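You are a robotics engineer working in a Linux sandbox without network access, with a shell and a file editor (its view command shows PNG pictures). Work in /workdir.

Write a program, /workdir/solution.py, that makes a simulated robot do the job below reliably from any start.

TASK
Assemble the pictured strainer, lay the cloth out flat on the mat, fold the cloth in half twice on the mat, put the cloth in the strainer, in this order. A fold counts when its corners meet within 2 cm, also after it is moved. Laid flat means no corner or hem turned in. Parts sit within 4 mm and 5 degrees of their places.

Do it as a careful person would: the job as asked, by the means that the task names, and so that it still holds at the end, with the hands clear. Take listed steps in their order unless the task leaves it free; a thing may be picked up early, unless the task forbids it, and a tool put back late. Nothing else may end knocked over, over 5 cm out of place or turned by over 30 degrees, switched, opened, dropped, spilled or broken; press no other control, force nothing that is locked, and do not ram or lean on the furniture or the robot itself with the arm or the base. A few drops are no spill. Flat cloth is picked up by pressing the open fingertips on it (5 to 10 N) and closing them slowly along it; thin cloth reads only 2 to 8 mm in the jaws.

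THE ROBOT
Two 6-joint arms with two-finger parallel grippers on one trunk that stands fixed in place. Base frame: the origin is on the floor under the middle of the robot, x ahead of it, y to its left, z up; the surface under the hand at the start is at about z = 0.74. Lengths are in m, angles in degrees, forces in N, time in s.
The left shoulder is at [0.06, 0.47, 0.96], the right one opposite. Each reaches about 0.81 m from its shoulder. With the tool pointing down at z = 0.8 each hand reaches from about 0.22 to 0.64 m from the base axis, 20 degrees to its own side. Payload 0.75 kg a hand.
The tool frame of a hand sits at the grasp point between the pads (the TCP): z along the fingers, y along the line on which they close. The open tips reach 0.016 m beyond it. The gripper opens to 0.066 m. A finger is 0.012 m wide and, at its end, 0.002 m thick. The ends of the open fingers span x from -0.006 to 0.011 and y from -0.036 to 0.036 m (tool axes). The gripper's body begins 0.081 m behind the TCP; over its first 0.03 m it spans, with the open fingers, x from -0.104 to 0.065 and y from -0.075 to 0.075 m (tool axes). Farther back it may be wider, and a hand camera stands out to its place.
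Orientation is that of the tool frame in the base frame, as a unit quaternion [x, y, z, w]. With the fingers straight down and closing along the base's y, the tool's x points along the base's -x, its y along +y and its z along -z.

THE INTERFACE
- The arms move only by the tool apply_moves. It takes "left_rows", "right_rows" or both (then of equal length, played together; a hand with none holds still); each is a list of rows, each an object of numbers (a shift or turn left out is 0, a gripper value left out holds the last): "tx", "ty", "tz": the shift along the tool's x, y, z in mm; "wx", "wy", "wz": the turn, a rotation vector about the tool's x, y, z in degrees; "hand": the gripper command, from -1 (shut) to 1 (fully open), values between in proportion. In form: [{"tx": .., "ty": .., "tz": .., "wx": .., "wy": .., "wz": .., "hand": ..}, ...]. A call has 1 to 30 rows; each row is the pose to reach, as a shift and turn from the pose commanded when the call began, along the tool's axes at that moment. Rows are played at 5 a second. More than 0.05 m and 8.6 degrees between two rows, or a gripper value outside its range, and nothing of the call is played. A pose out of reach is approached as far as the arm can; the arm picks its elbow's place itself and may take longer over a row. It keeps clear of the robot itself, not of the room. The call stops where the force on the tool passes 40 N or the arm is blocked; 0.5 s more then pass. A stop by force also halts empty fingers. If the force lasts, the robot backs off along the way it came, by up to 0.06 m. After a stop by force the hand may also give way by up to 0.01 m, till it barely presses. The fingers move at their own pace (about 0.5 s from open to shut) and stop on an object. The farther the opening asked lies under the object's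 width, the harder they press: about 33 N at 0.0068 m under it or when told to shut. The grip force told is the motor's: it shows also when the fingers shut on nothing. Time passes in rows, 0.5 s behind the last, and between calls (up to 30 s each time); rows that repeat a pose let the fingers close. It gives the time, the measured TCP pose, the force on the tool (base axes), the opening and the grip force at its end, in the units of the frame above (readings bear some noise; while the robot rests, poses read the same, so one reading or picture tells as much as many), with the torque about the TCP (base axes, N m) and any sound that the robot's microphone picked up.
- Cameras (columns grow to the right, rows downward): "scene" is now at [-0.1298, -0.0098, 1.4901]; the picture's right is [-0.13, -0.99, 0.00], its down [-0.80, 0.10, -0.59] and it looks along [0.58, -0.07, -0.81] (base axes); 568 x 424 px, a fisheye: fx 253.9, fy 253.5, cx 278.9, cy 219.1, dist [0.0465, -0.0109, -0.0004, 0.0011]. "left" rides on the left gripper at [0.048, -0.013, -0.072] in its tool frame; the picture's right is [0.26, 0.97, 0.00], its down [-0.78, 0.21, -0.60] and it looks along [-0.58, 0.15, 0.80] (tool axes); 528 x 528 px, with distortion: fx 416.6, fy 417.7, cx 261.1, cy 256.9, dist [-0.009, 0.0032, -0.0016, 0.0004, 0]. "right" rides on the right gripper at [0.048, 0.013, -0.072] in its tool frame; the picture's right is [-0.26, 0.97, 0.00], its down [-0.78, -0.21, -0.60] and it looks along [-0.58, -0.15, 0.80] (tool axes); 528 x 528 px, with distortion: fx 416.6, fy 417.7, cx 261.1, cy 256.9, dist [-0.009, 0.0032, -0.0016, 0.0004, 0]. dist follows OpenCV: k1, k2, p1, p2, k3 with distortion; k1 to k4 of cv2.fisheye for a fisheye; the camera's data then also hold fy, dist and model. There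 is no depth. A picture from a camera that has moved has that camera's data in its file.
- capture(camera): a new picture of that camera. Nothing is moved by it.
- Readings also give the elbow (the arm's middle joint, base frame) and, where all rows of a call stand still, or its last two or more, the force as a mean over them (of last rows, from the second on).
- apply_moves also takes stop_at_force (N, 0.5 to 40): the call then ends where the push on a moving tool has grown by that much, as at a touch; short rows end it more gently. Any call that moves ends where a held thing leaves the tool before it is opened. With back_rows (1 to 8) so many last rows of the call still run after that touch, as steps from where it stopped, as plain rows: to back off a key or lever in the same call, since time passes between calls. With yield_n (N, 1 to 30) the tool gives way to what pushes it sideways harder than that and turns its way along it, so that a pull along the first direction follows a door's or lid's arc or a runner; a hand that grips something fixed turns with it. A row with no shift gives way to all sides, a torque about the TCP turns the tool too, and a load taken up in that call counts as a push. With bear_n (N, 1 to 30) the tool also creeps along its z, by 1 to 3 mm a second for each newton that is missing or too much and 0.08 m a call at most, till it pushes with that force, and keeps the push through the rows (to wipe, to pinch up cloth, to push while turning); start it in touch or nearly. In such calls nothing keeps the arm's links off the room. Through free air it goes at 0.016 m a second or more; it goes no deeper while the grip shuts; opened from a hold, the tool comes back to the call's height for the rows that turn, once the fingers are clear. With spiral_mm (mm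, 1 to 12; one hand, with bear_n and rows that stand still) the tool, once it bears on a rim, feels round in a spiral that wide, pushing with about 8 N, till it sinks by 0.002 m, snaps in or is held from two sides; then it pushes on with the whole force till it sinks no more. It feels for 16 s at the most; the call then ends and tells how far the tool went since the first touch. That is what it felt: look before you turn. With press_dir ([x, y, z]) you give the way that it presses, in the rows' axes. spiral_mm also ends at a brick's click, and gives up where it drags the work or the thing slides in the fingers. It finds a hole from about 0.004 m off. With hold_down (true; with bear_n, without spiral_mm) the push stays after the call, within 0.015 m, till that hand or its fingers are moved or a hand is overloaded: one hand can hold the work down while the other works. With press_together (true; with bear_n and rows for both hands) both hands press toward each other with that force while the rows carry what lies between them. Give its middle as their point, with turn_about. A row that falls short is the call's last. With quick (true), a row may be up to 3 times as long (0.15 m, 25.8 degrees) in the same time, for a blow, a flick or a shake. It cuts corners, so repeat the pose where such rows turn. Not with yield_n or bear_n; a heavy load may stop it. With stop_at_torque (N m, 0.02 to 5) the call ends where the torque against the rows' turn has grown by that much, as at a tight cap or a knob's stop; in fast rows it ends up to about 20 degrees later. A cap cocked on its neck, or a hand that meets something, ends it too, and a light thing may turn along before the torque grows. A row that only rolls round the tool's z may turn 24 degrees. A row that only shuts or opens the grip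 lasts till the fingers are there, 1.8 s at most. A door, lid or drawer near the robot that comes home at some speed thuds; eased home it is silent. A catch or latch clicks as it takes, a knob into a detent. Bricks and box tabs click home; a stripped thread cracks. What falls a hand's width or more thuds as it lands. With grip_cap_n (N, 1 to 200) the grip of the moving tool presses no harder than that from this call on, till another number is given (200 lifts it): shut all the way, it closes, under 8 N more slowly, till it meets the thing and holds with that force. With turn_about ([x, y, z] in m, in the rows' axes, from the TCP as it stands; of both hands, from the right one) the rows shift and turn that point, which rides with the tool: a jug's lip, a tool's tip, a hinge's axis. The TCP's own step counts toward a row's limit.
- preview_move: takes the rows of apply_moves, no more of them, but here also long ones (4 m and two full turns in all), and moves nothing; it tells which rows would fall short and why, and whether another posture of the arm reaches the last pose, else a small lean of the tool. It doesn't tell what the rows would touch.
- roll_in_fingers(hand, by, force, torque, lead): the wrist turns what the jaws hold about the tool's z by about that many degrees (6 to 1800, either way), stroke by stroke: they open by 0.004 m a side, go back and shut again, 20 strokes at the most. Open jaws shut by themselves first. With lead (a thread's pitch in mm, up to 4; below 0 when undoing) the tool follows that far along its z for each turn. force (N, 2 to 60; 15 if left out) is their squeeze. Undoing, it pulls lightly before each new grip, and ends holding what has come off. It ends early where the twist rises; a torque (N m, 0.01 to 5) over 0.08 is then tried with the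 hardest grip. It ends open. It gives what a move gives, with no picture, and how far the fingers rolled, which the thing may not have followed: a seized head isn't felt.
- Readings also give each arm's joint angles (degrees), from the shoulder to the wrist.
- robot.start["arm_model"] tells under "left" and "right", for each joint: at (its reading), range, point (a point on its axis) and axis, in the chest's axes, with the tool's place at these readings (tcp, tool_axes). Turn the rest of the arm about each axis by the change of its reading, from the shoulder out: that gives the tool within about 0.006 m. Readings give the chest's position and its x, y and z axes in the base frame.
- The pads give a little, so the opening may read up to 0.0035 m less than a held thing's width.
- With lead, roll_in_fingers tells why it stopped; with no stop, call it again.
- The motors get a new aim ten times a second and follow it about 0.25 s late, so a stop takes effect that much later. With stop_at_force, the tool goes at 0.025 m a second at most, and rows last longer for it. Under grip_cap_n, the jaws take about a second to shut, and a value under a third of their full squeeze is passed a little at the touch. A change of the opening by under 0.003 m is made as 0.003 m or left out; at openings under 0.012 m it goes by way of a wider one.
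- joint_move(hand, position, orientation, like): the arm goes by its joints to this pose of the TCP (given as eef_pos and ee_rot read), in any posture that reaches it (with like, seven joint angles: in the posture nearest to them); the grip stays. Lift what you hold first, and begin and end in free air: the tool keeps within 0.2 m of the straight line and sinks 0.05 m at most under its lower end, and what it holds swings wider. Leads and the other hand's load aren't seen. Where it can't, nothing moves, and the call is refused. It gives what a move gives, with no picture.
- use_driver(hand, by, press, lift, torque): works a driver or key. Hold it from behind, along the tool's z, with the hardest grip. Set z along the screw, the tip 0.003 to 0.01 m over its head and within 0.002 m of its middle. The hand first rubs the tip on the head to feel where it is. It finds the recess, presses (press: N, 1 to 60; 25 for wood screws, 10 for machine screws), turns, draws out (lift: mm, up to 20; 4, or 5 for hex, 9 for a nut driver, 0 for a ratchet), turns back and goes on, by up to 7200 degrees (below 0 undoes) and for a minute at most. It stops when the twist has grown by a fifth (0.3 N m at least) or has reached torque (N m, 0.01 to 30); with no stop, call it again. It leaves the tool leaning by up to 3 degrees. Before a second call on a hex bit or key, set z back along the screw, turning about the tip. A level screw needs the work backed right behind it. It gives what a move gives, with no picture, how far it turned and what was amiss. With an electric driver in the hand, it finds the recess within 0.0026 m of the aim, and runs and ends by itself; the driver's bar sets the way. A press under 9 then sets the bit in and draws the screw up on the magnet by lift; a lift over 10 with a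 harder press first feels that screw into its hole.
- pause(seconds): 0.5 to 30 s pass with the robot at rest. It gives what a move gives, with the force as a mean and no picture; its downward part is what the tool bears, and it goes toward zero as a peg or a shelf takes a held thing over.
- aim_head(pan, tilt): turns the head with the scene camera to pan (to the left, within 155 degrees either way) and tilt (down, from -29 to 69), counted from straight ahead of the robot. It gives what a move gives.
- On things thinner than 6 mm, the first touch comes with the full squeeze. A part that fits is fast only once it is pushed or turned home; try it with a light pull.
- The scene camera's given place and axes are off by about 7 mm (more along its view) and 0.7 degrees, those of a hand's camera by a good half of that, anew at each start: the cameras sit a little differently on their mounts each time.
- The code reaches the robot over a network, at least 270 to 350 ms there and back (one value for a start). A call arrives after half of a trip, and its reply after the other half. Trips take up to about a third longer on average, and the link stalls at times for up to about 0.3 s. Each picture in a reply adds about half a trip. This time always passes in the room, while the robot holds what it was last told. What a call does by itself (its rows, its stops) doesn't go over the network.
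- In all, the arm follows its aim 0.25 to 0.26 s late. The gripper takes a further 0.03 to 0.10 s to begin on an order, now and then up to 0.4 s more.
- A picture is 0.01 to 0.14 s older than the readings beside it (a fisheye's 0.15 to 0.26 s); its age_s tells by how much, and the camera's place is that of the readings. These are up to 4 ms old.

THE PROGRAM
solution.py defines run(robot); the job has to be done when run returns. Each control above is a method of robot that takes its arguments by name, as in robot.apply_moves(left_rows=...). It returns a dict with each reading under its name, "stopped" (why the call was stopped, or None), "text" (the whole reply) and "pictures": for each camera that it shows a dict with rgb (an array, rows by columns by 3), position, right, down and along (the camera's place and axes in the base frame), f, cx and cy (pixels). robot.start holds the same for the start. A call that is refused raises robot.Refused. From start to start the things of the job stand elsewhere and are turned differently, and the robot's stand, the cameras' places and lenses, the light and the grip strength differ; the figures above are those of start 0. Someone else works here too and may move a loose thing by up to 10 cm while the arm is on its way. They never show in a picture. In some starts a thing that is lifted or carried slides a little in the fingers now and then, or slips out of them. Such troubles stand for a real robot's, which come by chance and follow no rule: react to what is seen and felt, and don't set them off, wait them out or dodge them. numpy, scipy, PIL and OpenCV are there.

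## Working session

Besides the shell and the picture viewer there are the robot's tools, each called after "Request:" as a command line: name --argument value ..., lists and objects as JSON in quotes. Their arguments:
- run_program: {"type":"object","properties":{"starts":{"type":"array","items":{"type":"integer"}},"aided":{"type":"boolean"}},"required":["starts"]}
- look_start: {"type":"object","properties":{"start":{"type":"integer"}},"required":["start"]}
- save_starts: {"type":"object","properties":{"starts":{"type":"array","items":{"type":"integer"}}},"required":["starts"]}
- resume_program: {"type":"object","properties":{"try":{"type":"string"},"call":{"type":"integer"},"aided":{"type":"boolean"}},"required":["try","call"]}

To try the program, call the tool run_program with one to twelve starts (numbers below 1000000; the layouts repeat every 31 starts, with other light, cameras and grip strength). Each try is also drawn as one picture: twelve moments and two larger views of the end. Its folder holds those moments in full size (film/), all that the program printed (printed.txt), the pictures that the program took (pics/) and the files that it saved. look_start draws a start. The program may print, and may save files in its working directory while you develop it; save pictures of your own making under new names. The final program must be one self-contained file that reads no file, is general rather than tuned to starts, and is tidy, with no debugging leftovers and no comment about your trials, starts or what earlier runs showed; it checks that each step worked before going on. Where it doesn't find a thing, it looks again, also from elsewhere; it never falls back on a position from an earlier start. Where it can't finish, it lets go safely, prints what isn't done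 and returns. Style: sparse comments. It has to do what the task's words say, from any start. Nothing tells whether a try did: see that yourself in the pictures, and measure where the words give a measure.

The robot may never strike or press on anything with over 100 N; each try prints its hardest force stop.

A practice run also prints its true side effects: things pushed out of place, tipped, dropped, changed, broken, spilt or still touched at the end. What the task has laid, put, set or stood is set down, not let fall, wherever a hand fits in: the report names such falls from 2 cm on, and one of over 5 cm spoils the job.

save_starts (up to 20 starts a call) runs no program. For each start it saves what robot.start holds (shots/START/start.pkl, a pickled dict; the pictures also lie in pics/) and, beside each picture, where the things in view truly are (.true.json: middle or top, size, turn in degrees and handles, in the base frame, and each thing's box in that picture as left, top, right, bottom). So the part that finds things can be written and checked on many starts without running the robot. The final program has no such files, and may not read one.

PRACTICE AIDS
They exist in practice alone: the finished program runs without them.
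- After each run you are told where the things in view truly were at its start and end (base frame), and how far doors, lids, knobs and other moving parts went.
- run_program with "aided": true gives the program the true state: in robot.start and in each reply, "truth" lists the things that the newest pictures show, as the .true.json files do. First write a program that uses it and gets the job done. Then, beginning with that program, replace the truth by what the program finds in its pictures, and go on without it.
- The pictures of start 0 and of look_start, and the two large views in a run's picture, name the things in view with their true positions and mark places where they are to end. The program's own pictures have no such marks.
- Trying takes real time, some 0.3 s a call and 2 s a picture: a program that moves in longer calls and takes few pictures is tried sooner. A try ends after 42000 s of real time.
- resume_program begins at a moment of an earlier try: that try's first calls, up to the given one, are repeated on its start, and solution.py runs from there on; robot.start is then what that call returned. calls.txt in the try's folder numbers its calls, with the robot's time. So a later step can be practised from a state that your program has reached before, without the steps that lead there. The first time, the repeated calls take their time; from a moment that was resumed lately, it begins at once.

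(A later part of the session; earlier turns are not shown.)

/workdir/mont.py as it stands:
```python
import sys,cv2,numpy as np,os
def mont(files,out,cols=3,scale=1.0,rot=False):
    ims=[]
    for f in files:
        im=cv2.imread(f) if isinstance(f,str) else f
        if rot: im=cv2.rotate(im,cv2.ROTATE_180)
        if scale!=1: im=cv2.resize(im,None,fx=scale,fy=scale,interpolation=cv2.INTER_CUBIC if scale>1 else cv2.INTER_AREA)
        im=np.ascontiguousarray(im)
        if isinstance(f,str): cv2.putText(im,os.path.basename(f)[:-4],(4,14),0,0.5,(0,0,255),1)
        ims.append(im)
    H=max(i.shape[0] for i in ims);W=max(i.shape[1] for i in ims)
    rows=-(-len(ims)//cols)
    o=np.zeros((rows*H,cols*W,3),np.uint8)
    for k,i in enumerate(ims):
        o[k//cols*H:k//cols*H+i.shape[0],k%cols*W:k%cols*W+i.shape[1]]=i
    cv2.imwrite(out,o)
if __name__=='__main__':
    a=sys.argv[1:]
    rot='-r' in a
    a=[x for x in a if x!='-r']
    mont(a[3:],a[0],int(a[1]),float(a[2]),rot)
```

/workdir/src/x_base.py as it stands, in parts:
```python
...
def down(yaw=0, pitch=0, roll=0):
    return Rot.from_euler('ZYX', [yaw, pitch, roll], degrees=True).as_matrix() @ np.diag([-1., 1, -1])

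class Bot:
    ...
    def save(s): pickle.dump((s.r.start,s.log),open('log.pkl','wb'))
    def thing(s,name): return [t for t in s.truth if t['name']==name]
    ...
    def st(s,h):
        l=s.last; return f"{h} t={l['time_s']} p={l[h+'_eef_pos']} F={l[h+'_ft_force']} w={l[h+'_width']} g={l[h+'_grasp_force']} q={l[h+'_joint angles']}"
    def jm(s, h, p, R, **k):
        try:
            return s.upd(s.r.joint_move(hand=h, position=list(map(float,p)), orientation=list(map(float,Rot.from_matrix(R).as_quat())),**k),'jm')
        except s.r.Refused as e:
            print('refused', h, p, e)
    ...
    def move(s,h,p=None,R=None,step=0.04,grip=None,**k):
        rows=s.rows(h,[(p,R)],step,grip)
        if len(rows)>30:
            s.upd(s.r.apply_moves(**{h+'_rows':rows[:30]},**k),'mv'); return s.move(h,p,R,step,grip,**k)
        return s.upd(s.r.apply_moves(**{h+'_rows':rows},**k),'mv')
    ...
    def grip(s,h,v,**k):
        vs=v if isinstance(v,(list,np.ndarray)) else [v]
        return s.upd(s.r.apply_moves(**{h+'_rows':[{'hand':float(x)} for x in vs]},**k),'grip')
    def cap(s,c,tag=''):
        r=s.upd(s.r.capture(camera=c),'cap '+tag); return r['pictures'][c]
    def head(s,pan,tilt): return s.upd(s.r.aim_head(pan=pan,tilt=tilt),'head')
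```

```bash
cd /workdir; d=$(ls -d runs/* | tail -1); cat $d/printed.txt; cat $d/calls.txt; ls $d $d/pics; python3 mont.py v/a.png 4 0.9 $(ls $d/pics/*.png | tail -n +4)
```

```text
STOP mv stopped in row 10 (left hand): the force on the tool changed by as much as was asked; the commanded pose now lies on the row's line, as far along as the tool got
time_s: 11.9
left_eef_pos: [0.6112, 0.2022, 0.7614]
left_ee_rot: [0.222, 0.965, -0.031, 0.137]
left_ft_force: [1.7, -1.2, 2.7]
left_moment: [0.06, -0.07, -0.02]
left_width: 0.066
left_grasp_force: 0.1
left_joint angles: [25.9, 56.6, 0.0, 57.4, -0.2, 49.9, 0.1]
left_elbow: [0.3151, 0.3461, 1.0751]
right_eef_pos: [0.2986, -0.3494, 0.9948]
right_ee_rot: [-0.002, 1.0, -0.004, -0.005]
right_ft_force: [2.1, 1.6, 1.2]
right_moment: [0.0, 0.05, -0.01]
right_width: 0.066
right_grasp_force: 0.0
right_joint angles: [26.8, -15.2, 0.0, 118.8, -0.1, 77.2, 26.6]
right_elbow: [0.0411, -0.48, 1.2649]
left joints allow a turn about the tool's z of: [170.0, -170.0]
chest position: [0.0, -0.0001, 0.9601]
chest axes: [[1.0, 0.0, 0.0001], [0.0, 1.0, 0.0], [-0.0001, 0.0, 1.0]]
head pan, tilt: [-0.1, 45.0]
stopped in row 10 (left hand): the force on the tool changed by as much as was asked; the commanded pose now lies on the row's line, as far along as the tool got
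time_s: 20.3
left_eef_pos: [0.6109, 0.2027, 0.7625]
left_ee_rot: [0.222, 0.965, -0.03, 0.137]
left_ft_force: [1.4, -1.6, 0.1]
left_mean force: [2.3, -0.99, 2.11]
left_moment: [0.0, 0.03, -0.03]
left_width: 0.0088
left_grasp_force: 7.1
left_joint angles: [25.9, 56.4, 0.0, 57.6, -0.2, 50.0, 0.0]
left_elbow: [0.3141, 0.346, 1.0761]
right_eef_pos: [0.2982, -0.3497, 0.9944]
right_ee_rot: [-0.002, 1.0, -0.004, -0.006]
right_ft_force: [-0.2, 0.5, 0.1]
right_mean force: [0.95, 0.55, 0.43]
right_moment: [0.01, -0.02, 0.03]
right_width: 0.066
right_grasp_force: 0.1
right_joint angles: [26.8, -15.3, 0.0, 119.0, 0.0, 77.1, 26.6]
right_elbow: [0.0411, -0.48, 1.2649]
left joints allow a turn about the tool's z of: [170.0, -170.0]
chest position: [0.0001, -0.0001, 0.9601]
chest axes: [[1.0, 0.0, 0.0], [0.0, 1.0, 0.0], [0.0, 0.0, 1.0]]
head pan, tilt: [-0.1, 45.0]
left t=22.7 p=[0.5541, 0.2105, 0.9382] F=[1.1, -1.5, -1.0] w=0.0078 g=3.2 q=[28.0, 32.4, 0.0, 67.2, -0.8, 65.6, 2.2]
left t=25.5 p=[0.4486, 0.1017, 1.1546] F=[3.5, -2.8, 0.5] w=0.0057 g=33.3 q=[43.1, 0.5, 0.0, 90.7, 2.0, 28.5, -2.4]
[{'name': 'cloth', 'centre': [0.448, 0.095, 1.124], 'corners': [[0.386, 0.121, 1.1], [0.447, 0.012, 1.164], [0.495, 0.076, 1.155], [0.46, 0.151, 1.088]], 'top_z': 1.193, 'own_corners': [[0.452, 0.099, 0.973], [0.495, 0.076, 1.155], [0.448, 0.023, 1.111], [0.5, 0.099, 1.091]], 'lies_open': 0.11}]
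left t=31.5 p=[0.5472, 0.048, 0.959] F=[-3.5, 3.5, -0.4] w=0.0057 g=33.1 q=[39.8, 35.2, 0.0, 66.4, 5.7, 38.2, -8.8]
left t=33.8 p=[0.3586, 0.0475, 0.7768] F=[0.7, -0.4, 0.3] w=0.0057 g=33.3 q=[56.4, 36.4, 0.0, 96.2, -9.7, 27.0, 19.2]
left t=37.7 p=[0.3002, 0.2975, 0.9453] F=[0.8, -1.8, 0.4] w=0.0658 g=0.0 q=[35.6, -7.2, 0.0, 120.8, 0.1, 66.6, -9.6]
[{'name': 'cloth', 'centre': [0.37, 0.061, 0.761], 'corners': [[0.307, 0.083, 0.759], [0.395, -0.045, 0.756], [0.455, 0.114, 0.745], [0.339, 0.143, 0.751]], 'top_z': 0.797, 'own_corners': [[0.455, 0.114, 0.745], [0.406, 0.027, 0.745], [0.364, 0.009, 0.745], [0.41, 0.126, 0.756]], 'lies_open': 0.21}]
1 1.3 s aim_head
2 2.9 s joint_move
3 4.7 s joint_move
4 5.1 s capture
5 6.7 s apply_moves
6 7.0 s capture
7 11.9 s apply_moves
8 20.3 s apply_moves
9 20.7 s capture
10 22.7 s apply_moves
11 25.5 s apply_moves
12 25.8 s capture
13 26.3 s capture
14 29.0 s joint_move
15 29.3 s capture
16 31.5 s apply_moves
17 33.8 s apply_moves
18 35.3 s apply_moves
19 37.7 s apply_moves
20 38.1 s capture
21 38.6 s capture
runs/003_start0:
calls.txt
film
film.png
log.pkl
pics
printed.txt
solution.py

runs/003_start0/pics:
000_left.json
000_left.png
000_right.json
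000_right.png
000_scene.json
000_scene.png
004_left.json
004_left.png
007_left.json
007_left.png
012_left.json
012_left.png
016_scene.json
016_scene.png
017_left.json
017_left.png
019_right.json
019_right.png
026_right.json
026_right.png
027_scene.json
027_scene.png
```

View /workdir/v/a.png

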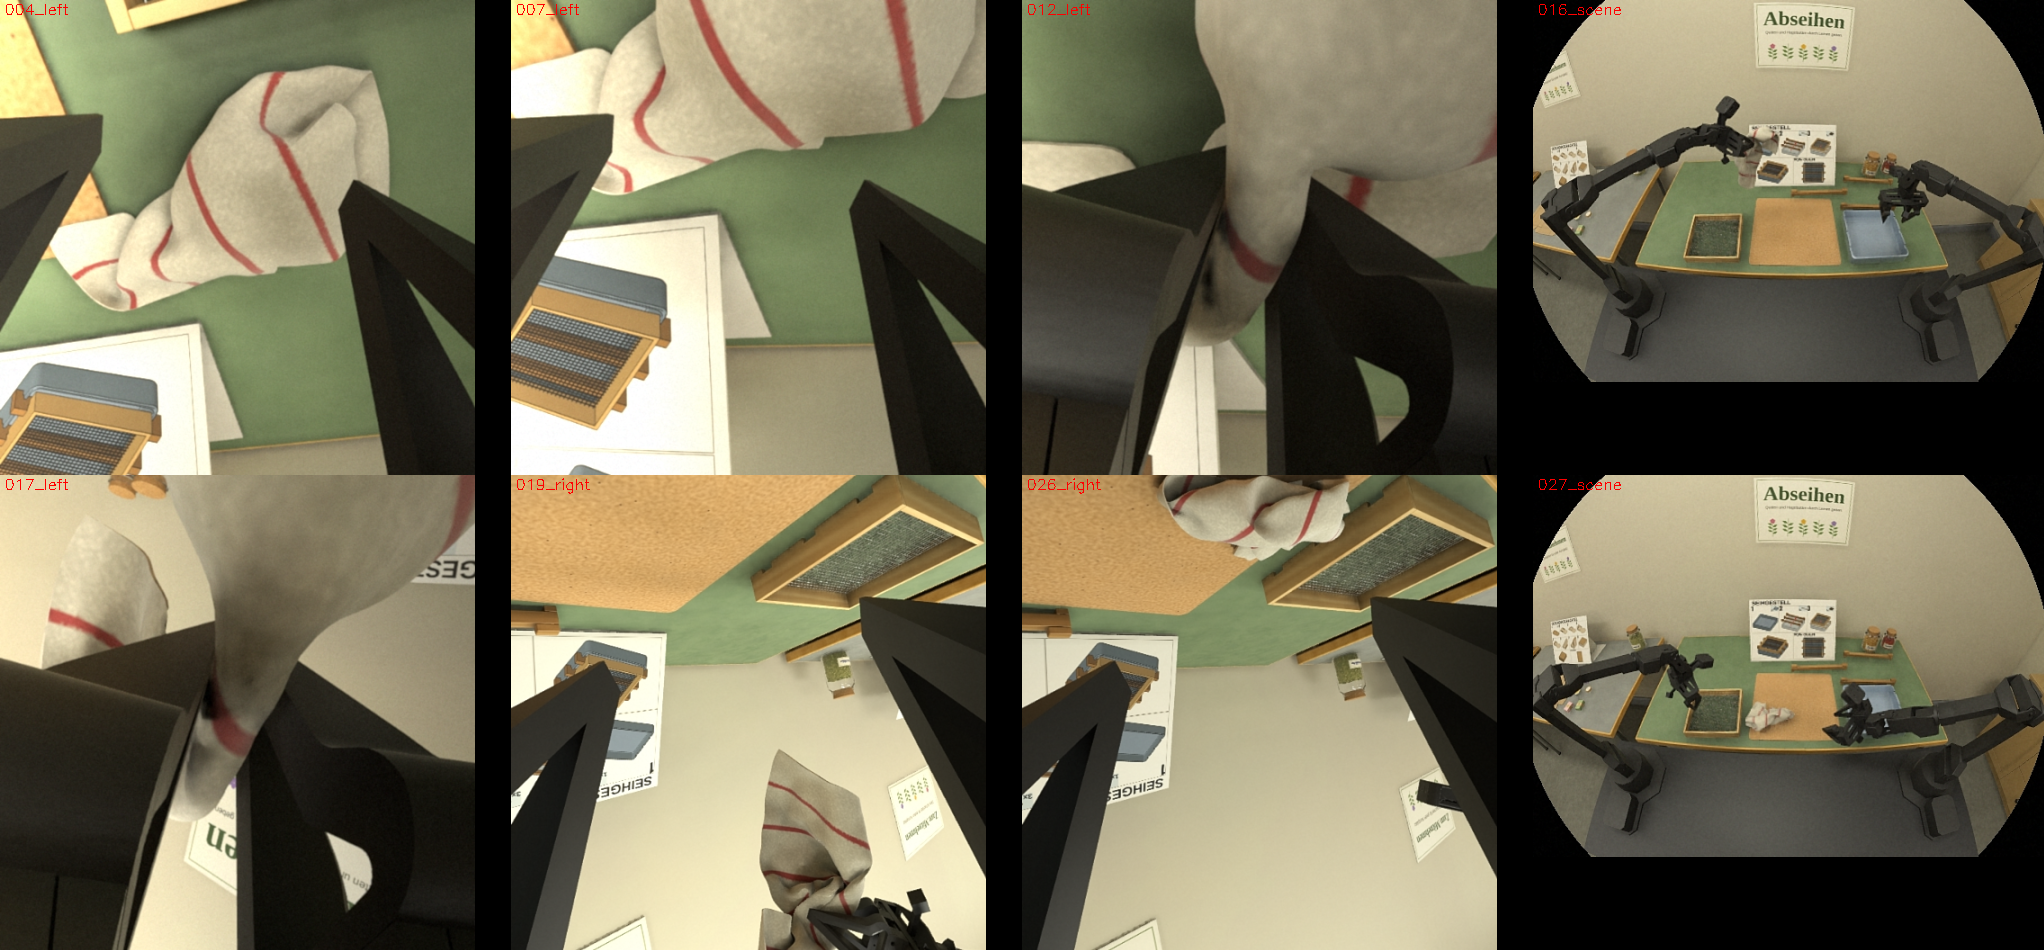

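```bash
cd /workdir; cat src/x_base.py > solution.py; cat >> solution.py <<'E'

def run(robot):
    b=Bot(robot)
    b.head(0,45)
    b.jm('right',[0.3,-0.35,1.0],down())
    b.jm('left',[0.3,0.4,1.0],down())
    b.cap('scene')
    t=b.thing('cloth')[0]; c=np.array(t['centre']); k=np.array(t['own_corners'][0])
    b.jm('left',[c[0]-0.10,c[1]+0.02,0.95],down(0,10))
    b.cap('left')
    d=(c-k)[:2]; d/=np.linalg.norm(d)
    g=k[:2]+d*0.018
    R=down(0,-25)
    b.move('left',[g[0]-0.02,g[1],0.80],R)
    b.move('left',[g[0]-0.01,g[1],0.78],R)
    b.cap('left')
    r=b.move('left',[g[0]+0.0,g[1],0.735],R,step=0.01,stop_at_force=8); print(b.st('left'))
    b.cap('left')
    r=b.grip('left',[0.5,0,-0.5,-1,-1],bear_n=6); print(r['text'])
    b.cap('left')
    b.move('left',[g[0]-0.05,g[1]-0.03,0.95]); print(b.st('left'))
    b.move('left',[0.42,0.15,1.22],down(-45,-45)); print(b.st('left'))
    b.cap('scene'); print(b.thing('cloth'))
    b.cap('left')
    b.jm('right',[0.25,-0.15,1.0],down(60,-55))
    b.cap('right'); print(b.thing('cloth'))
    b.save()
E
```

```text
(no output)
```

Request:
run_program --starts '[1,2,3,5]' --aided true

```text
start 1: the program ran to its end; ended at 29 s after 19 calls; force stops 0; side effects: strain cloth is still touched; picture: runs/004_start1/film.png
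truly, at the start (base frame, m): bearer rail middle [0.558, -0.252, 0.757], turned -96.0 degrees; bearer rail middle [0.716, -0.315, 0.757], turned -87.0 degrees; bearer rail middle [0.633, -0.25, 0.757], turned -81.0 degrees; strainer middle [0.381, 0.395, 0.758], turned -84.0 degrees; cloth middle [0.584, 0.402, 0.755], its own corners [[0.677, 0.468, 0.742], [0.644, 0.372, 0.741], [0.53, 0.336, 0.741], [0.572, 0.469, 0.774]], 31% lying open; mat top [0.453, 0.1, 0.744], turned 90.0 degrees; strain sieve top [0.381, 0.395, 0.751], turned -84.0 degrees
truly, at the end (base frame, m): bearer rail middle [0.558, -0.252, 0.757], turned -96.0 degrees; bearer rail middle [0.716, -0.315, 0.757], turned -87.0 degrees; bearer rail middle [0.633, -0.25, 0.757], turned -81.0 degrees; strainer middle [0.381, 0.395, 0.758], turned -84.0 degrees; cloth middle [0.395, 0.164, 1.035], its own corners [[0.419, 0.142, 1.218], [0.38, 0.105, 0.979], [0.355, 0.168, 0.861], [0.417, 0.115, 0.98]], 11% lying open; mat top [0.453, 0.1, 0.744], turned 90.0 degrees; strain sieve top [0.381, 0.395, 0.751], turned -84.0 degrees; stoneware dish middle [0.398, -0.225, 0.765], turned -90.0 degrees
STOP mv stopped in row 5 (left hand): the force on the tool changed by as much as was asked; the commanded pose now lies on the row's line, as far along as the tool got
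left t=14.7 p=[0.6626, 0.4568, 0.7567] F=[1.1, -0.3, 2.8] w=0.0659 g=0.1 q=[1.4, 50.3, 0.0, 73.9, -0.6, 30.4, 1.6]
time_s: 19.1
left_eef_pos: [0.668, 0.4619, 0.7564]
left_ee_rot: [-0.004, 0.974, 0.003, 0.225]
left_ft_force: [-5.7, 0.6, 7.0]
left_mean force: [-5.47, 0.43, 4.97]
left_moment: [-0.03, 0.15, -0.04]
left_width: 0.0019
left_grasp_force: 32.4
left_joint angles: [1.1, 51.1, 0.0, 72.5, -1.8, 30.5, 2.8]
left_elbow: [0.3309, 0.465, 1.1021]
right_eef_pos: [0.2999, -0.3515, 0.9945]
right_ee_rot: [0.0, 1.0, -0.004, -0.009]
right_ft_force: [1.4, 0.6, 0.0]
right_mean force: [0.72, 0.53, 0.49]
right_moment: [0.0, 0.02, 0.02]
right_width: 0.0659
right_grasp_force: 0.1
right_joint angles: [26.3, -14.9, 0.0, 118.6, 0.0, 77.4, 26.2]
right_elbow: [0.042, -0.4788, 1.2649]
left joints allow a turn about the tool's z of: [180.0, -170.0]
chest position: [-0.0002, -0.0, 0.96]
chest axes: [[1.0, 0.0, 0.0003], [0.0, 1.0, 0.0001], [-0.0003, -0.0001, 1.0]]
head pan, tilt: [0.0, 44.9]
left t=21.8 p=[0.6104, 0.4283, 0.9333] F=[2.8, 0.5, -1.1] w=0.0019 g=32.4 q=[5.3, 25.4, 0.0, 82.3, -3.6, 47.6, 7.3]
left t=25.0 p=[0.4109, 0.1527, 1.2261] F=[-2.7, 2.3, -3.2] w=0.0019 g=33.2 q=[41.3, -1.6, 0.0, 70.9, 2.1, 65.8, -3.9]
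[{'name': 'cloth', 'centre': [0.393, 0.164, 1.035], 'corners': [[0.324, 0.193, 0.91], [0.34, 0.137, 0.878], [0.443, 0.125, 0.98], [0.432, 0.197, 0.958]], 'top_z': 1.226, 'own_corners': [[0.419, 0.142, 1.217], [0.398, 0.105, 0.977], [0.345, 0.158, 0.862], [0.443, 0.125, 0.98]], 'lies_open': 0.12}]
[{'name': 'cloth', 'centre': [0.397, 0.161, 1.035], 'corners': [[0.34, 0.19, 0.906], [0.379, 0.105, 0.979], [0.44, 0.145, 0.969], [0.434, 0.193, 0.955]], 'top_z': 1.227, 'own_corners': [[0.419, 0.142, 1.218], [0.379, 0.105, 0.979], [0.364, 0.154, 0.86], [0.415, 0.116, 0.98]], 'lies_open': 0.1}]

start 2: the program ran to its end; ended at 31 s after 19 calls; force stops 0; side effects: strain cloth is still touched; picture: runs/004_start2/film.png
truly, at the start (base frame, m): bearer rail middle [0.565, -0.299, 0.757], turned -91.0 degrees; bearer rail middle [0.603, -0.27, 0.757], turned -90.0 degrees; bearer rail middle [0.685, -0.237, 0.757], turned -92.0 degrees; strainer middle [0.386, 0.444, 0.758], turned -179.0 degrees; cloth middle [0.571, 0.336, 0.757], its own corners [[0.643, 0.421, 0.741], [0.642, 0.331, 0.744], [0.532, 0.228, 0.742], [0.58, 0.382, 0.762]], 27% lying open; mat top [0.453, 0.05, 0.744], turned 90.0 degrees; strain sieve top [0.386, 0.444, 0.751], turned -179.0 degrees; stoneware dish middle [0.398, -0.275, 0.765], turned -90.0 degrees; leaflet middle [0.794, 0.161, 0.873], turned -94.0 degrees
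truly, at the end (base frame, m): bearer rail middle [0.565, -0.299, 0.757], turned -91.0 degrees; bearer rail middle [0.603, -0.27, 0.757], turned -90.0 degrees; bearer rail middle [0.685, -0.237, 0.757], turned -92.0 degrees; strainer middle [0.386, 0.444, 0.758], turned -179.0 degrees; cloth middle [0.409, 0.159, 1.022], its own corners [[0.434, 0.141, 1.213], [0.394, 0.106, 0.962], [0.388, 0.126, 0.844], [0.465, 0.173, 0.971]], 12% lying open; mat top [0.453, 0.05, 0.744], turned 90.0 degrees; strain sieve top [0.386, 0.444, 0.751], turned -179.0 degrees; stoneware dish middle [0.398, -0.275, 0.765], turned -90.0 degrees
STOP mv stopped in row 4 (left hand): the force on the tool changed by as much as was asked; the commanded pose now lies on the row's line, as far along as the tool got
left t=13.6 p=[0.6354, 0.4049, 0.7643] F=[3.7, -0.2, 3.0] w=0.0659 g=0.2 q=[7.6, 45.2, 0.0, 83.1, -7.7, 25.5, 14.0]
time_s: 21.9
left_eef_pos: [0.6427, 0.4054, 0.7649]
left_ee_rot: [-0.001, 0.971, -0.002, 0.239]
left_ft_force: [-3.5, 0.3, 8.2]
left_mean force: [-3.48, 0.53, 7.04]
left_moment: [0.0, 0.07, 0.03]
left_width: 0.0065
left_grasp_force: 3.4
left_joint angles: [7.4, 46.0, 0.0, 81.7, -7.6, 25.0, 13.7]
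left_elbow: [0.3148, 0.4369, 1.126]
right_eef_pos: [0.2988, -0.3498, 0.9944]
right_ee_rot: [-0.002, 1.0, -0.004, -0.008]
right_ft_force: [0.4, 0.7, 0.1]
right_mean force: [0.67, 0.46, 0.43]
right_moment: [-0.01, 0.0, -0.01]
right_width: 0.0659
right_grasp_force: 0.1
right_joint angles: [26.7, -15.1, 0.0, 118.8, 0.0, 77.3, 26.5]
right_elbow: [0.0419, -0.479, 1.2649]
left joints allow a turn about the tool's z of: [190.0, -160.0]
chest position: [-0.0003, -0.0, 0.96]
chest axes: [[1.0, 0.0, 0.0002], [0.0, 1.0, 0.0001], [-0.0002, -0.0001, 1.0]]
head pan, tilt: [0.0, 45.0]
left t=24.1 p=[0.5821, 0.3801, 0.9325] F=[2.6, -2.0, -0.3] w=0.0022 g=33.0 q=[11.8, 21.2, 0.0, 89.6, -7.8, 44.1, 16.1]
left t=27.2 p=[0.4143, 0.1508, 1.2243] F=[-3.5, 2.0, -2.7] w=0.0022 g=32.4 q=[41.2, -1.1, 0.0, 70.9, 2.2, 65.1, -3.5]
[{'name': 'cloth', 'centre': [0.41, 0.164, 1.022], 'corners': [[0.337, 0.152, 0.895], [0.345, 0.136, 0.875], [0.478, 0.152, 0.975], [0.454, 0.191, 0.924]], 'top_z': 1.213, 'own_corners': [[0.434, 0.141, 1.213], [0.381, 0.139, 0.96], [0.367, 0.145, 0.844], [0.478, 0.152, 0.975]], 'lies_open': 0.11}]
[{'name': 'cloth', 'centre': [0.412, 0.162, 1.022], 'corners': [[0.355, 0.159, 0.915], [0.402, 0.106, 0.961], [0.468, 0.177, 0.972], [0.402, 0.21, 0.95]], 'top_z': 1.213, 'own_corners': [[0.434, 0.141, 1.213], [0.402, 0.106, 0.961], [0.393, 0.134, 0.843], [0.468, 0.177, 0.972]], 'lies_open': 0.12}]

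start 3: the program ran to its end; ended at 30 s after 19 calls; force stops 0; side effects: strain cloth is still touched; picture: runs/004_start3/film.png
truly, at the start (base frame, m): bearer rail middle [0.552, -0.363, 0.757], turned -89.0 degrees; bearer rail middle [0.601, -0.381, 0.757], turned -90.0 degrees; bearer rail middle [0.692, -0.368, 0.757], turned -91.0 degrees; strainer middle [0.378, 0.307, 0.758], turned 7.0 degrees; cloth middle [0.599, 0.244, 0.757], its own corners [[0.668, 0.329, 0.741], [0.64, 0.242, 0.741], [0.576, 0.154, 0.741], [0.602, 0.232, 0.781]], 29% lying open; mat top [0.453, -0.05, 0.744], turned 90.0 degrees; strain sieve top [0.378, 0.307, 0.751], turned 7.0 degrees
truly, at the end (base frame, m): bearer rail middle [0.552, -0.363, 0.757], turned -89.0 degrees; bearer rail middle [0.601, -0.381, 0.757], turned -90.0 degrees; bearer rail middle [0.692, -0.368, 0.757], turned -91.0 degrees; strainer middle [0.378, 0.307, 0.758], turned 7.0 degrees; cloth middle [0.391, 0.16, 1.108], its own corners [[0.418, 0.14, 1.225], [0.456, 0.126, 1.123], [0.373, 0.127, 0.958], [0.42, 0.187, 0.988]], 10% lying open; mat top [0.453, -0.05, 0.744], turned 90.0 degrees; strain sieve top [0.378, 0.307, 0.751], turned 7.0 degrees; stoneware dish middle [0.398, -0.375, 0.765], turned -90.0 degrees
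STOP mv stopped in row 5 (left hand): the force on the tool changed by as much as was asked; the commanded pose now lies on the row's line, as far along as the tool got
left t=15.9 p=[0.6584, 0.3135, 0.7561] F=[4.1, -0.3, 1.8] w=0.066 g=0.0 q=[16.9, 53.6, 0.0, 67.3, -12.1, 34.6, 25.8]
time_s: 19.9
left_eef_pos: [0.6683, 0.3102, 0.7569]
left_ee_rot: [-0.003, 0.972, -0.009, 0.234]
left_ft_force: [-3.9, 0.3, 7.2]
left_mean force: [-3.66, 0.75, 5.78]
left_moment: [-0.08, -0.02, 0.02]
left_width: 0.0034
left_grasp_force: 33.2
left_joint angles: [16.8, 55.0, 0.0, 64.6, -11.9, 34.7, 25.5]
left_elbow: [0.328, 0.3889, 1.0831]
right_eef_pos: [0.3004, -0.3512, 0.9948]
right_ee_rot: [0.001, 1.0, -0.003, -0.009]
right_ft_force: [0.3, 0.3, 0.5]
right_mean force: [0.65, 0.49, 0.34]
right_moment: [-0.04, 0.0, 0.01]
right_width: 0.066
right_grasp_force: 0.0
right_joint angles: [26.2, -15.0, 0.0, 118.6, 0.1, 77.4, 26.2]
right_elbow: [0.042, -0.4788, 1.265]
left joints allow a turn about the tool's z of: [200.0, -150.0]
chest position: [-0.0002, 0.0002, 0.9599]
chest axes: [[1.0, 0.0, 0.0002], [0.0, 1.0, 0.0001], [-0.0002, -0.0001, 1.0]]
head pan, tilt: [-0.1, 45.0]
left t=22.4 p=[0.6052, 0.29, 0.9231] F=[0.2, -0.3, -2.0] w=0.0034 g=32.9 q=[21.3, 31.4, 0.0, 74.0, -11.2, 52.2, 26.7]
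left t=25.4 p=[0.4126, 0.152, 1.2212] F=[-0.5, -0.4, -1.4] w=0.0033 g=31.9 q=[41.4, -1.9, 0.0, 72.5, 1.8, 64.0, -3.7]
[{'name': 'cloth', 'centre': [0.394, 0.162, 1.107], 'corners': [[0.342, 0.154, 0.996], [0.443, 0.111, 1.154], [0.432, 0.187, 1.039], [0.344, 0.19, 0.994]], 'top_z': 1.234, 'own_corners': [[0.418, 0.14, 1.223], [0.459, 0.129, 1.123], [0.393, 0.128, 0.957], [0.424, 0.194, 0.988]], 'lies_open': 0.1}]
[{'name': 'cloth', 'centre': [0.392, 0.161, 1.108], 'corners': [[0.336, 0.152, 0.999], [0.442, 0.109, 1.156], [0.435, 0.177, 1.081], [0.341, 0.189, 0.996]], 'top_z': 1.235, 'own_corners': [[0.418, 0.14, 1.225], [0.457, 0.126, 1.124], [0.379, 0.131, 0.957], [0.42, 0.189, 0.988]], 'lies_open': 0.09}]

start 5: the program ran to its end; ended at 29 s after 19 calls; force stops 0; side effects: strain cloth is still touched; picture: runs/004_start5/film.png
truly, at the start (base frame, m): bearer rail middle [0.554, -0.361, 0.757], turned -89.0 degrees; bearer rail middle [0.635, -0.387, 0.757], turned -93.0 degrees; bearer rail middle [0.71, -0.41, 0.757], turned 96.0 degrees; strainer middle [0.372, 0.295, 0.758], turned -94.0 degrees; cloth middle [0.617, 0.239, 0.763], its own corners [[0.661, 0.328, 0.741], [0.643, 0.229, 0.741], [0.601, 0.123, 0.746], [0.646, 0.312, 0.765]], 22% lying open; mat top [0.453, -0.05, 0.744], turned 90.0 degrees; strain sieve top [0.372, 0.295, 0.751], turned -94.0 degrees; stoneware dish middle [0.398, -0.375, 0.765], turned -90.0 degrees
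truly, at the end (base frame, m): bearer rail middle [0.554, -0.361, 0.757], turned -89.0 degrees; bearer rail middle [0.635, -0.387, 0.757], turned -93.0 degrees; bearer rail middle [0.71, -0.41, 0.757], turned 96.0 degrees; strainer middle [0.372, 0.295, 0.758], turned -94.0 degrees; cloth middle [0.416, 0.147, 1.023], its own corners [[0.419, 0.146, 1.227], [0.37, 0.111, 0.971], [0.425, 0.19, 0.843], [0.461, 0.13, 0.974]], 13% lying open; mat top [0.453, -0.05, 0.744], turned 90.0 degrees; strain sieve top [0.372, 0.295, 0.751], turned -94.0 degrees; stoneware dish middle [0.398, -0.375, 0.765], turned -90.0 degrees
STOP mv stopped in row 4 (left hand): the force on the tool changed by as much as was asked; the commanded pose now lies on the row's line, as far along as the tool got
left t=15.4 p=[0.6468, 0.313, 0.7593] F=[2.6, -1.4, 3.0] w=0.0659 g=0.1 q=[17.4, 51.7, 0.0, 70.2, -13.0, 34.9, 26.7]
time_s: 19.0
left_eef_pos: [0.6526, 0.313, 0.7582]
left_ee_rot: [-0.004, 0.975, -0.001, 0.224]
left_ft_force: [-6.1, 0.9, 7.0]
left_mean force: [-2.06, 0.61, 3.9]
left_moment: [0.0, 0.03, 0.01]
left_width: 0.0016
left_grasp_force: 25.1
left_joint angles: [17.3, 52.4, 0.0, 69.3, -13.4, 34.2, 27.1]
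left_elbow: [0.322, 0.3891, 1.0961]
right_eef_pos: [0.2998, -0.3513, 0.9946]
right_ee_rot: [-0.002, 1.0, -0.003, -0.009]
right_ft_force: [0.8, 0.7, 1.3]
right_mean force: [0.88, 0.17, 0.28]
right_moment: [0.0, 0.02, -0.01]
right_width: 0.0659
right_grasp_force: 0.1
right_joint angles: [26.2, -15.0, 0.0, 118.7, 0.2, 77.5, 25.9]
right_elbow: [0.042, -0.4791, 1.2648]
left joints allow a turn about the tool's z of: [200.0, -150.0]
chest position: [-0.0001, -0.0001, 0.9601]
chest axes: [[1.0, 0.0, 0.0002], [0.0, 1.0, 0.0], [-0.0002, 0.0, 1.0]]
head pan, tilt: [0.1, 45.0]
left t=21.7 p=[0.5998, 0.2881, 0.9255] F=[-0.7, 0.1, -2.0] w=0.0016 g=24.9 q=[22.0, 31.0, 0.0, 74.1, -11.9, 53.7, 27.7]
left t=24.6 p=[0.4191, 0.1487, 1.2201] F=[0.0, -0.1, -1.4] w=0.0016 g=24.8 q=[40.9, -0.6, 0.0, 71.1, 2.5, 64.1, -4.5]
[{'name': 'cloth', 'centre': [0.414, 0.15, 1.021], 'corners': [[0.344, 0.157, 0.937], [0.445, 0.103, 0.935], [0.469, 0.188, 0.877], [0.366, 0.191, 0.906]], 'top_z': 1.225, 'own_corners': [[0.419, 0.146, 1.225], [0.358, 0.128, 0.97], [0.431, 0.191, 0.841], [0.45, 0.12, 0.969]], 'lies_open': 0.13}]
[{'name': 'cloth', 'centre': [0.417, 0.146, 1.023], 'corners': [[0.372, 0.107, 0.97], [0.464, 0.105, 0.939], [0.462, 0.191, 0.879], [0.369, 0.179, 0.898]], 'top_z': 1.227, 'own_corners': [[0.419, 0.146, 1.227], [0.372, 0.107, 0.97], [0.424, 0.189, 0.842], [0.463, 0.127, 0.974]], 'lies_open': 0.13}]
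```

```bash
cd /workdir; ls -la --time-style=full-iso runs/*/printed.txt; for d in $(ls -d runs/* | tail -4); do grep -E "^left t|cloth|STOP|refus|bear|press" $d/printed.txt; done;  python3 mont.py v/a.png 7 0.55 $(for d in $(ls -d runs/* | tail -4); do ls $d/pics/*.png | tail -n +5; done)
```

```text
-rw-r--r-- 1 agent agent 11455 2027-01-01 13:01:29.280706521 +0000 runs/002_start0/printed.txt
-rw-r--r-- 1 agent agent  3169 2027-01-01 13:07:14.908721099 +0000 runs/003_start0/printed.txt
-rw-r--r-- 1 agent agent  1981 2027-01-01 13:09:36.592727075 +0000 runs/004_start1/printed.txt
-rw-r--r-- 1 agent agent  1995 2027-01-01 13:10:12.348728583 +0000 runs/004_start2/printed.txt
-rw-r--r-- 1 agent agent  2001 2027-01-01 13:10:16.036728739 +0000 runs/004_start3/printed.txt
-rw-r--r-- 1 agent agent  1993 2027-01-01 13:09:54.336727824 +0000 runs/004_start5/printed.txt
STOP mv stopped in row 5 (left hand): the force on the tool changed by as much as was asked; the commanded pose now lies on the row's line, as far along as the tool got
left t=14.7 p=[0.6626, 0.4568, 0.7567] F=[1.1, -0.3, 2.8] w=0.0659 g=0.1 q=[1.4, 50.3, 0.0, 73.9, -0.6, 30.4, 1.6]
left t=21.8 p=[0.6104, 0.4283, 0.9333] F=[2.8, 0.5, -1.1] w=0.0019 g=32.4 q=[5.3, 25.4, 0.0, 82.3, -3.6, 47.6, 7.3]
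left t=25.0 p=[0.4109, 0.1527, 1.2261] F=[-2.7, 2.3, -3.2] w=0.0019 g=33.2 q=[41.3, -1.6, 0.0, 70.9, 2.1, 65.8, -3.9]
[{'name': 'cloth', 'centre': [0.393, 0.164, 1.035], 'corners': [[0.324, 0.193, 0.91], [0.34, 0.137, 0.878], [0.443, 0.125, 0.98], [0.432, 0.197, 0.958]], 'top_z': 1.226, 'own_corners': [[0.419, 0.142, 1.217], [0.398, 0.105, 0.977], [0.345, 0.158, 0.862], [0.443, 0.125, 0.98]], 'lies_open': 0.12}]
[{'name': 'cloth', 'centre': [0.397, 0.161, 1.035], 'corners': [[0.34, 0.19, 0.906], [0.379, 0.105, 0.979], [0.44, 0.145, 0.969], [0.434, 0.193, 0.955]], 'top_z': 1.227, 'own_corners': [[0.419, 0.142, 1.218], [0.379, 0.105, 0.979], [0.364, 0.154, 0.86], [0.415, 0.116, 0.98]], 'lies_open': 0.1}]
STOP mv stopped in row 4 (left hand): the force on the tool changed by as much as was asked; the commanded pose now lies on the row's line, as far along as the tool got
left t=13.6 p=[0.6354, 0.4049, 0.7643] F=[3.7, -0.2, 3.0] w=0.0659 g=0.2 q=[7.6, 45.2, 0.0, 83.1, -7.7, 25.5, 14.0]
left t=24.1 p=[0.5821, 0.3801, 0.9325] F=[2.6, -2.0, -0.3] w=0.0022 g=33.0 q=[11.8, 21.2, 0.0, 89.6, -7.8, 44.1, 16.1]
left t=27.2 p=[0.4143, 0.1508, 1.2243] F=[-3.5, 2.0, -2.7] w=0.0022 g=32.4 q=[41.2, -1.1, 0.0, 70.9, 2.2, 65.1, -3.5]
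[{'name': 'cloth', 'centre': [0.41, 0.164, 1.022], 'corners': [[0.337, 0.152, 0.895], [0.345, 0.136, 0.875], [0.478, 0.152, 0.975], [0.454, 0.191, 0.924]], 'top_z': 1.213, 'own_corners': [[0.434, 0.141, 1.213], [0.381, 0.139, 0.96], [0.367, 0.145, 0.844], [0.478, 0.152, 0.975]], 'lies_open': 0.11}]
[{'name': 'cloth', 'centre': [0.412, 0.162, 1.022], 'corners': [[0.355, 0.159, 0.915], [0.402, 0.106, 0.961], [0.468, 0.177, 0.972], [0.402, 0.21, 0.95]], 'top_z': 1.213, 'own_corners': [[0.434, 0.141, 1.213], [0.402, 0.106, 0.961], [0.393, 0.134, 0.843], [0.468, 0.177, 0.972]], 'lies_open': 0.12}]
STOP mv stopped in row 5 (left hand): the force on the tool changed by as much as was asked; the commanded pose now lies on the row's line, as far along as the tool got
left t=15.9 p=[0.6584, 0.3135, 0.7561] F=[4.1, -0.3, 1.8] w=0.066 g=0.0 q=[16.9, 53.6, 0.0, 67.3, -12.1, 34.6, 25.8]
left t=22.4 p=[0.6052, 0.29, 0.9231] F=[0.2, -0.3, -2.0] w=0.0034 g=32.9 q=[21.3, 31.4, 0.0, 74.0, -11.2, 52.2, 26.7]
left t=25.4 p=[0.4126, 0.152, 1.2212] F=[-0.5, -0.4, -1.4] w=0.0033 g=31.9 q=[41.4, -1.9, 0.0, 72.5, 1.8, 64.0, -3.7]
[{'name': 'cloth', 'centre': [0.394, 0.162, 1.107], 'corners': [[0.342, 0.154, 0.996], [0.443, 0.111, 1.154], [0.432, 0.187, 1.039], [0.344, 0.19, 0.994]], 'top_z': 1.234, 'own_corners': [[0.418, 0.14, 1.223], [0.459, 0.129, 1.123], [0.393, 0.128, 0.957], [0.424, 0.194, 0.988]], 'lies_open': 0.1}]
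[{'name': 'cloth', 'centre': [0.392, 0.161, 1.108], 'corners': [[0.336, 0.152, 0.999], [0.442, 0.109, 1.156], [0.435, 0.177, 1.081], [0.341, 0.189, 0.996]], 'top_z': 1.235, 'own_corners': [[0.418, 0.14, 1.225], [0.457, 0.126, 1.124], [0.379, 0.131, 0.957], [0.42, 0.189, 0.988]], 'lies_open': 0.09}]
STOP mv stopped in row 4 (left hand): the force on the tool changed by as much as was asked; the commanded pose now lies on the row's line, as far along as the tool got
left t=15.4 p=[0.6468, 0.313, 0.7593] F=[2.6, -1.4, 3.0] w=0.0659 g=0.1 q=[17.4, 51.7, 0.0, 70.2, -13.0, 34.9, 26.7]
left t=21.7 p=[0.5998, 0.2881, 0.9255] F=[-0.7, 0.1, -2.0] w=0.0016 g=24.9 q=[22.0, 31.0, 0.0, 74.1, -11.9, 53.7, 27.7]
left t=24.6 p=[0.4191, 0.1487, 1.2201] F=[0.0, -0.1, -1.4] w=0.0016 g=24.8 q=[40.9, -0.6, 0.0, 71.1, 2.5, 64.1, -4.5]
[{'name': 'cloth', 'centre': [0.414, 0.15, 1.021], 'corners': [[0.344, 0.157, 0.937], [0.445, 0.103, 0.935], [0.469, 0.188, 0.877], [0.366, 0.191, 0.906]], 'top_z': 1.225, 'own_corners': [[0.419, 0.146, 1.225], [0.358, 0.128, 0.97], [0.431, 0.191, 0.841], [0.45, 0.12, 0.969]], 'lies_open': 0.13}]
[{'name': 'cloth', 'centre': [0.417, 0.146, 1.023], 'corners': [[0.372, 0.107, 0.97], [0.464, 0.105, 0.939], [0.462, 0.191, 0.879], [0.369, 0.179, 0.898]], 'top_z': 1.227, 'own_corners': [[0.419, 0.146, 1.227], [0.372, 0.107, 0.97], [0.424, 0.189, 0.842], [0.463, 0.127, 0.974]], 'lies_open': 0.13}]
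```

View /workdir/v/a.png

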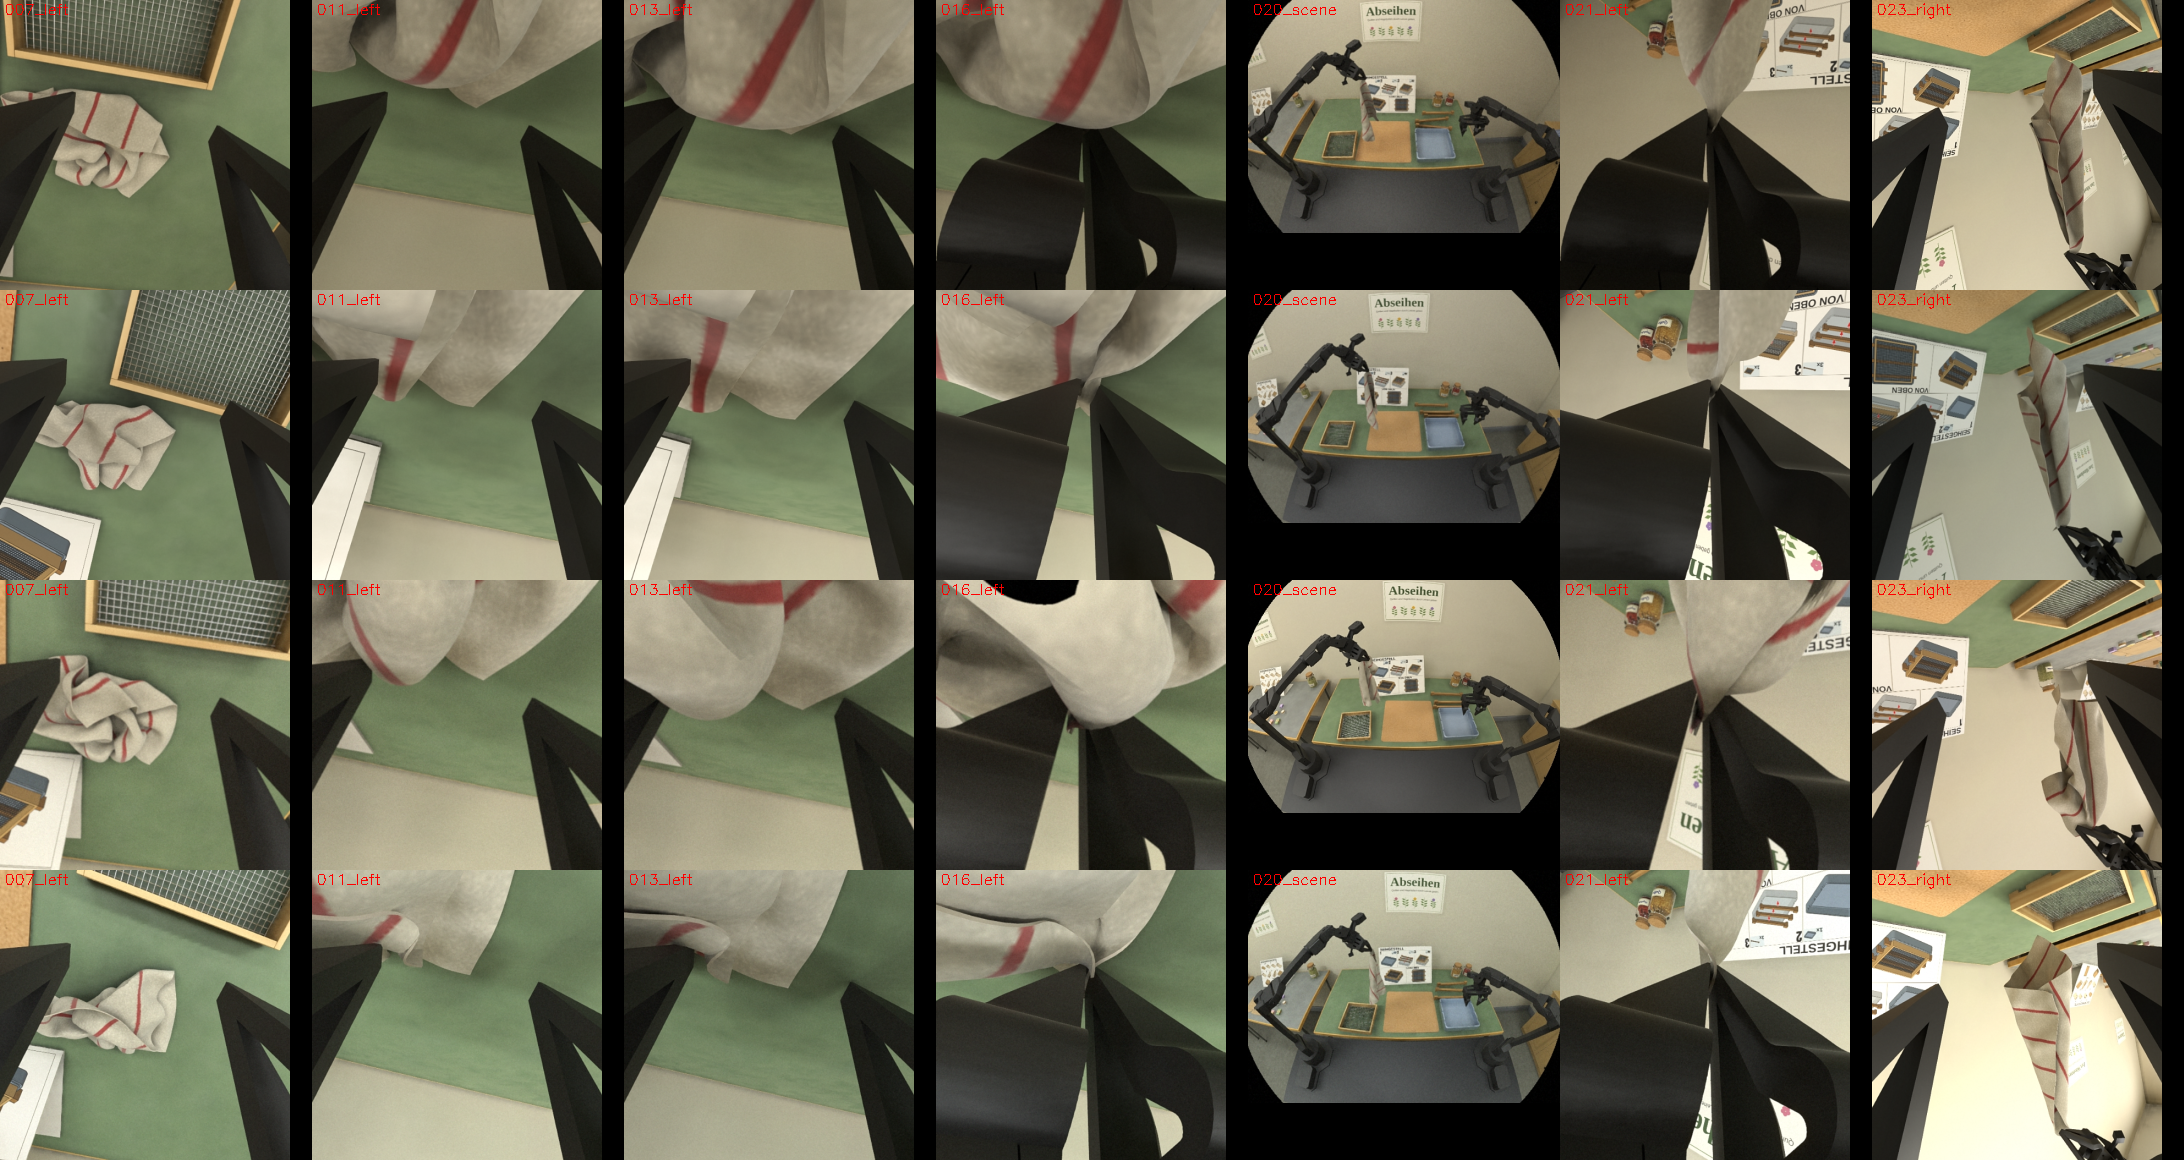

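```bash
cd /workdir; python3 mont.py v/a.png 3 1.2 -r runs/004_start{1,2,5}/pics/023_right.png runs/004_start{1,2,5}/pics/007_left.png
```

```text
(no output)
```

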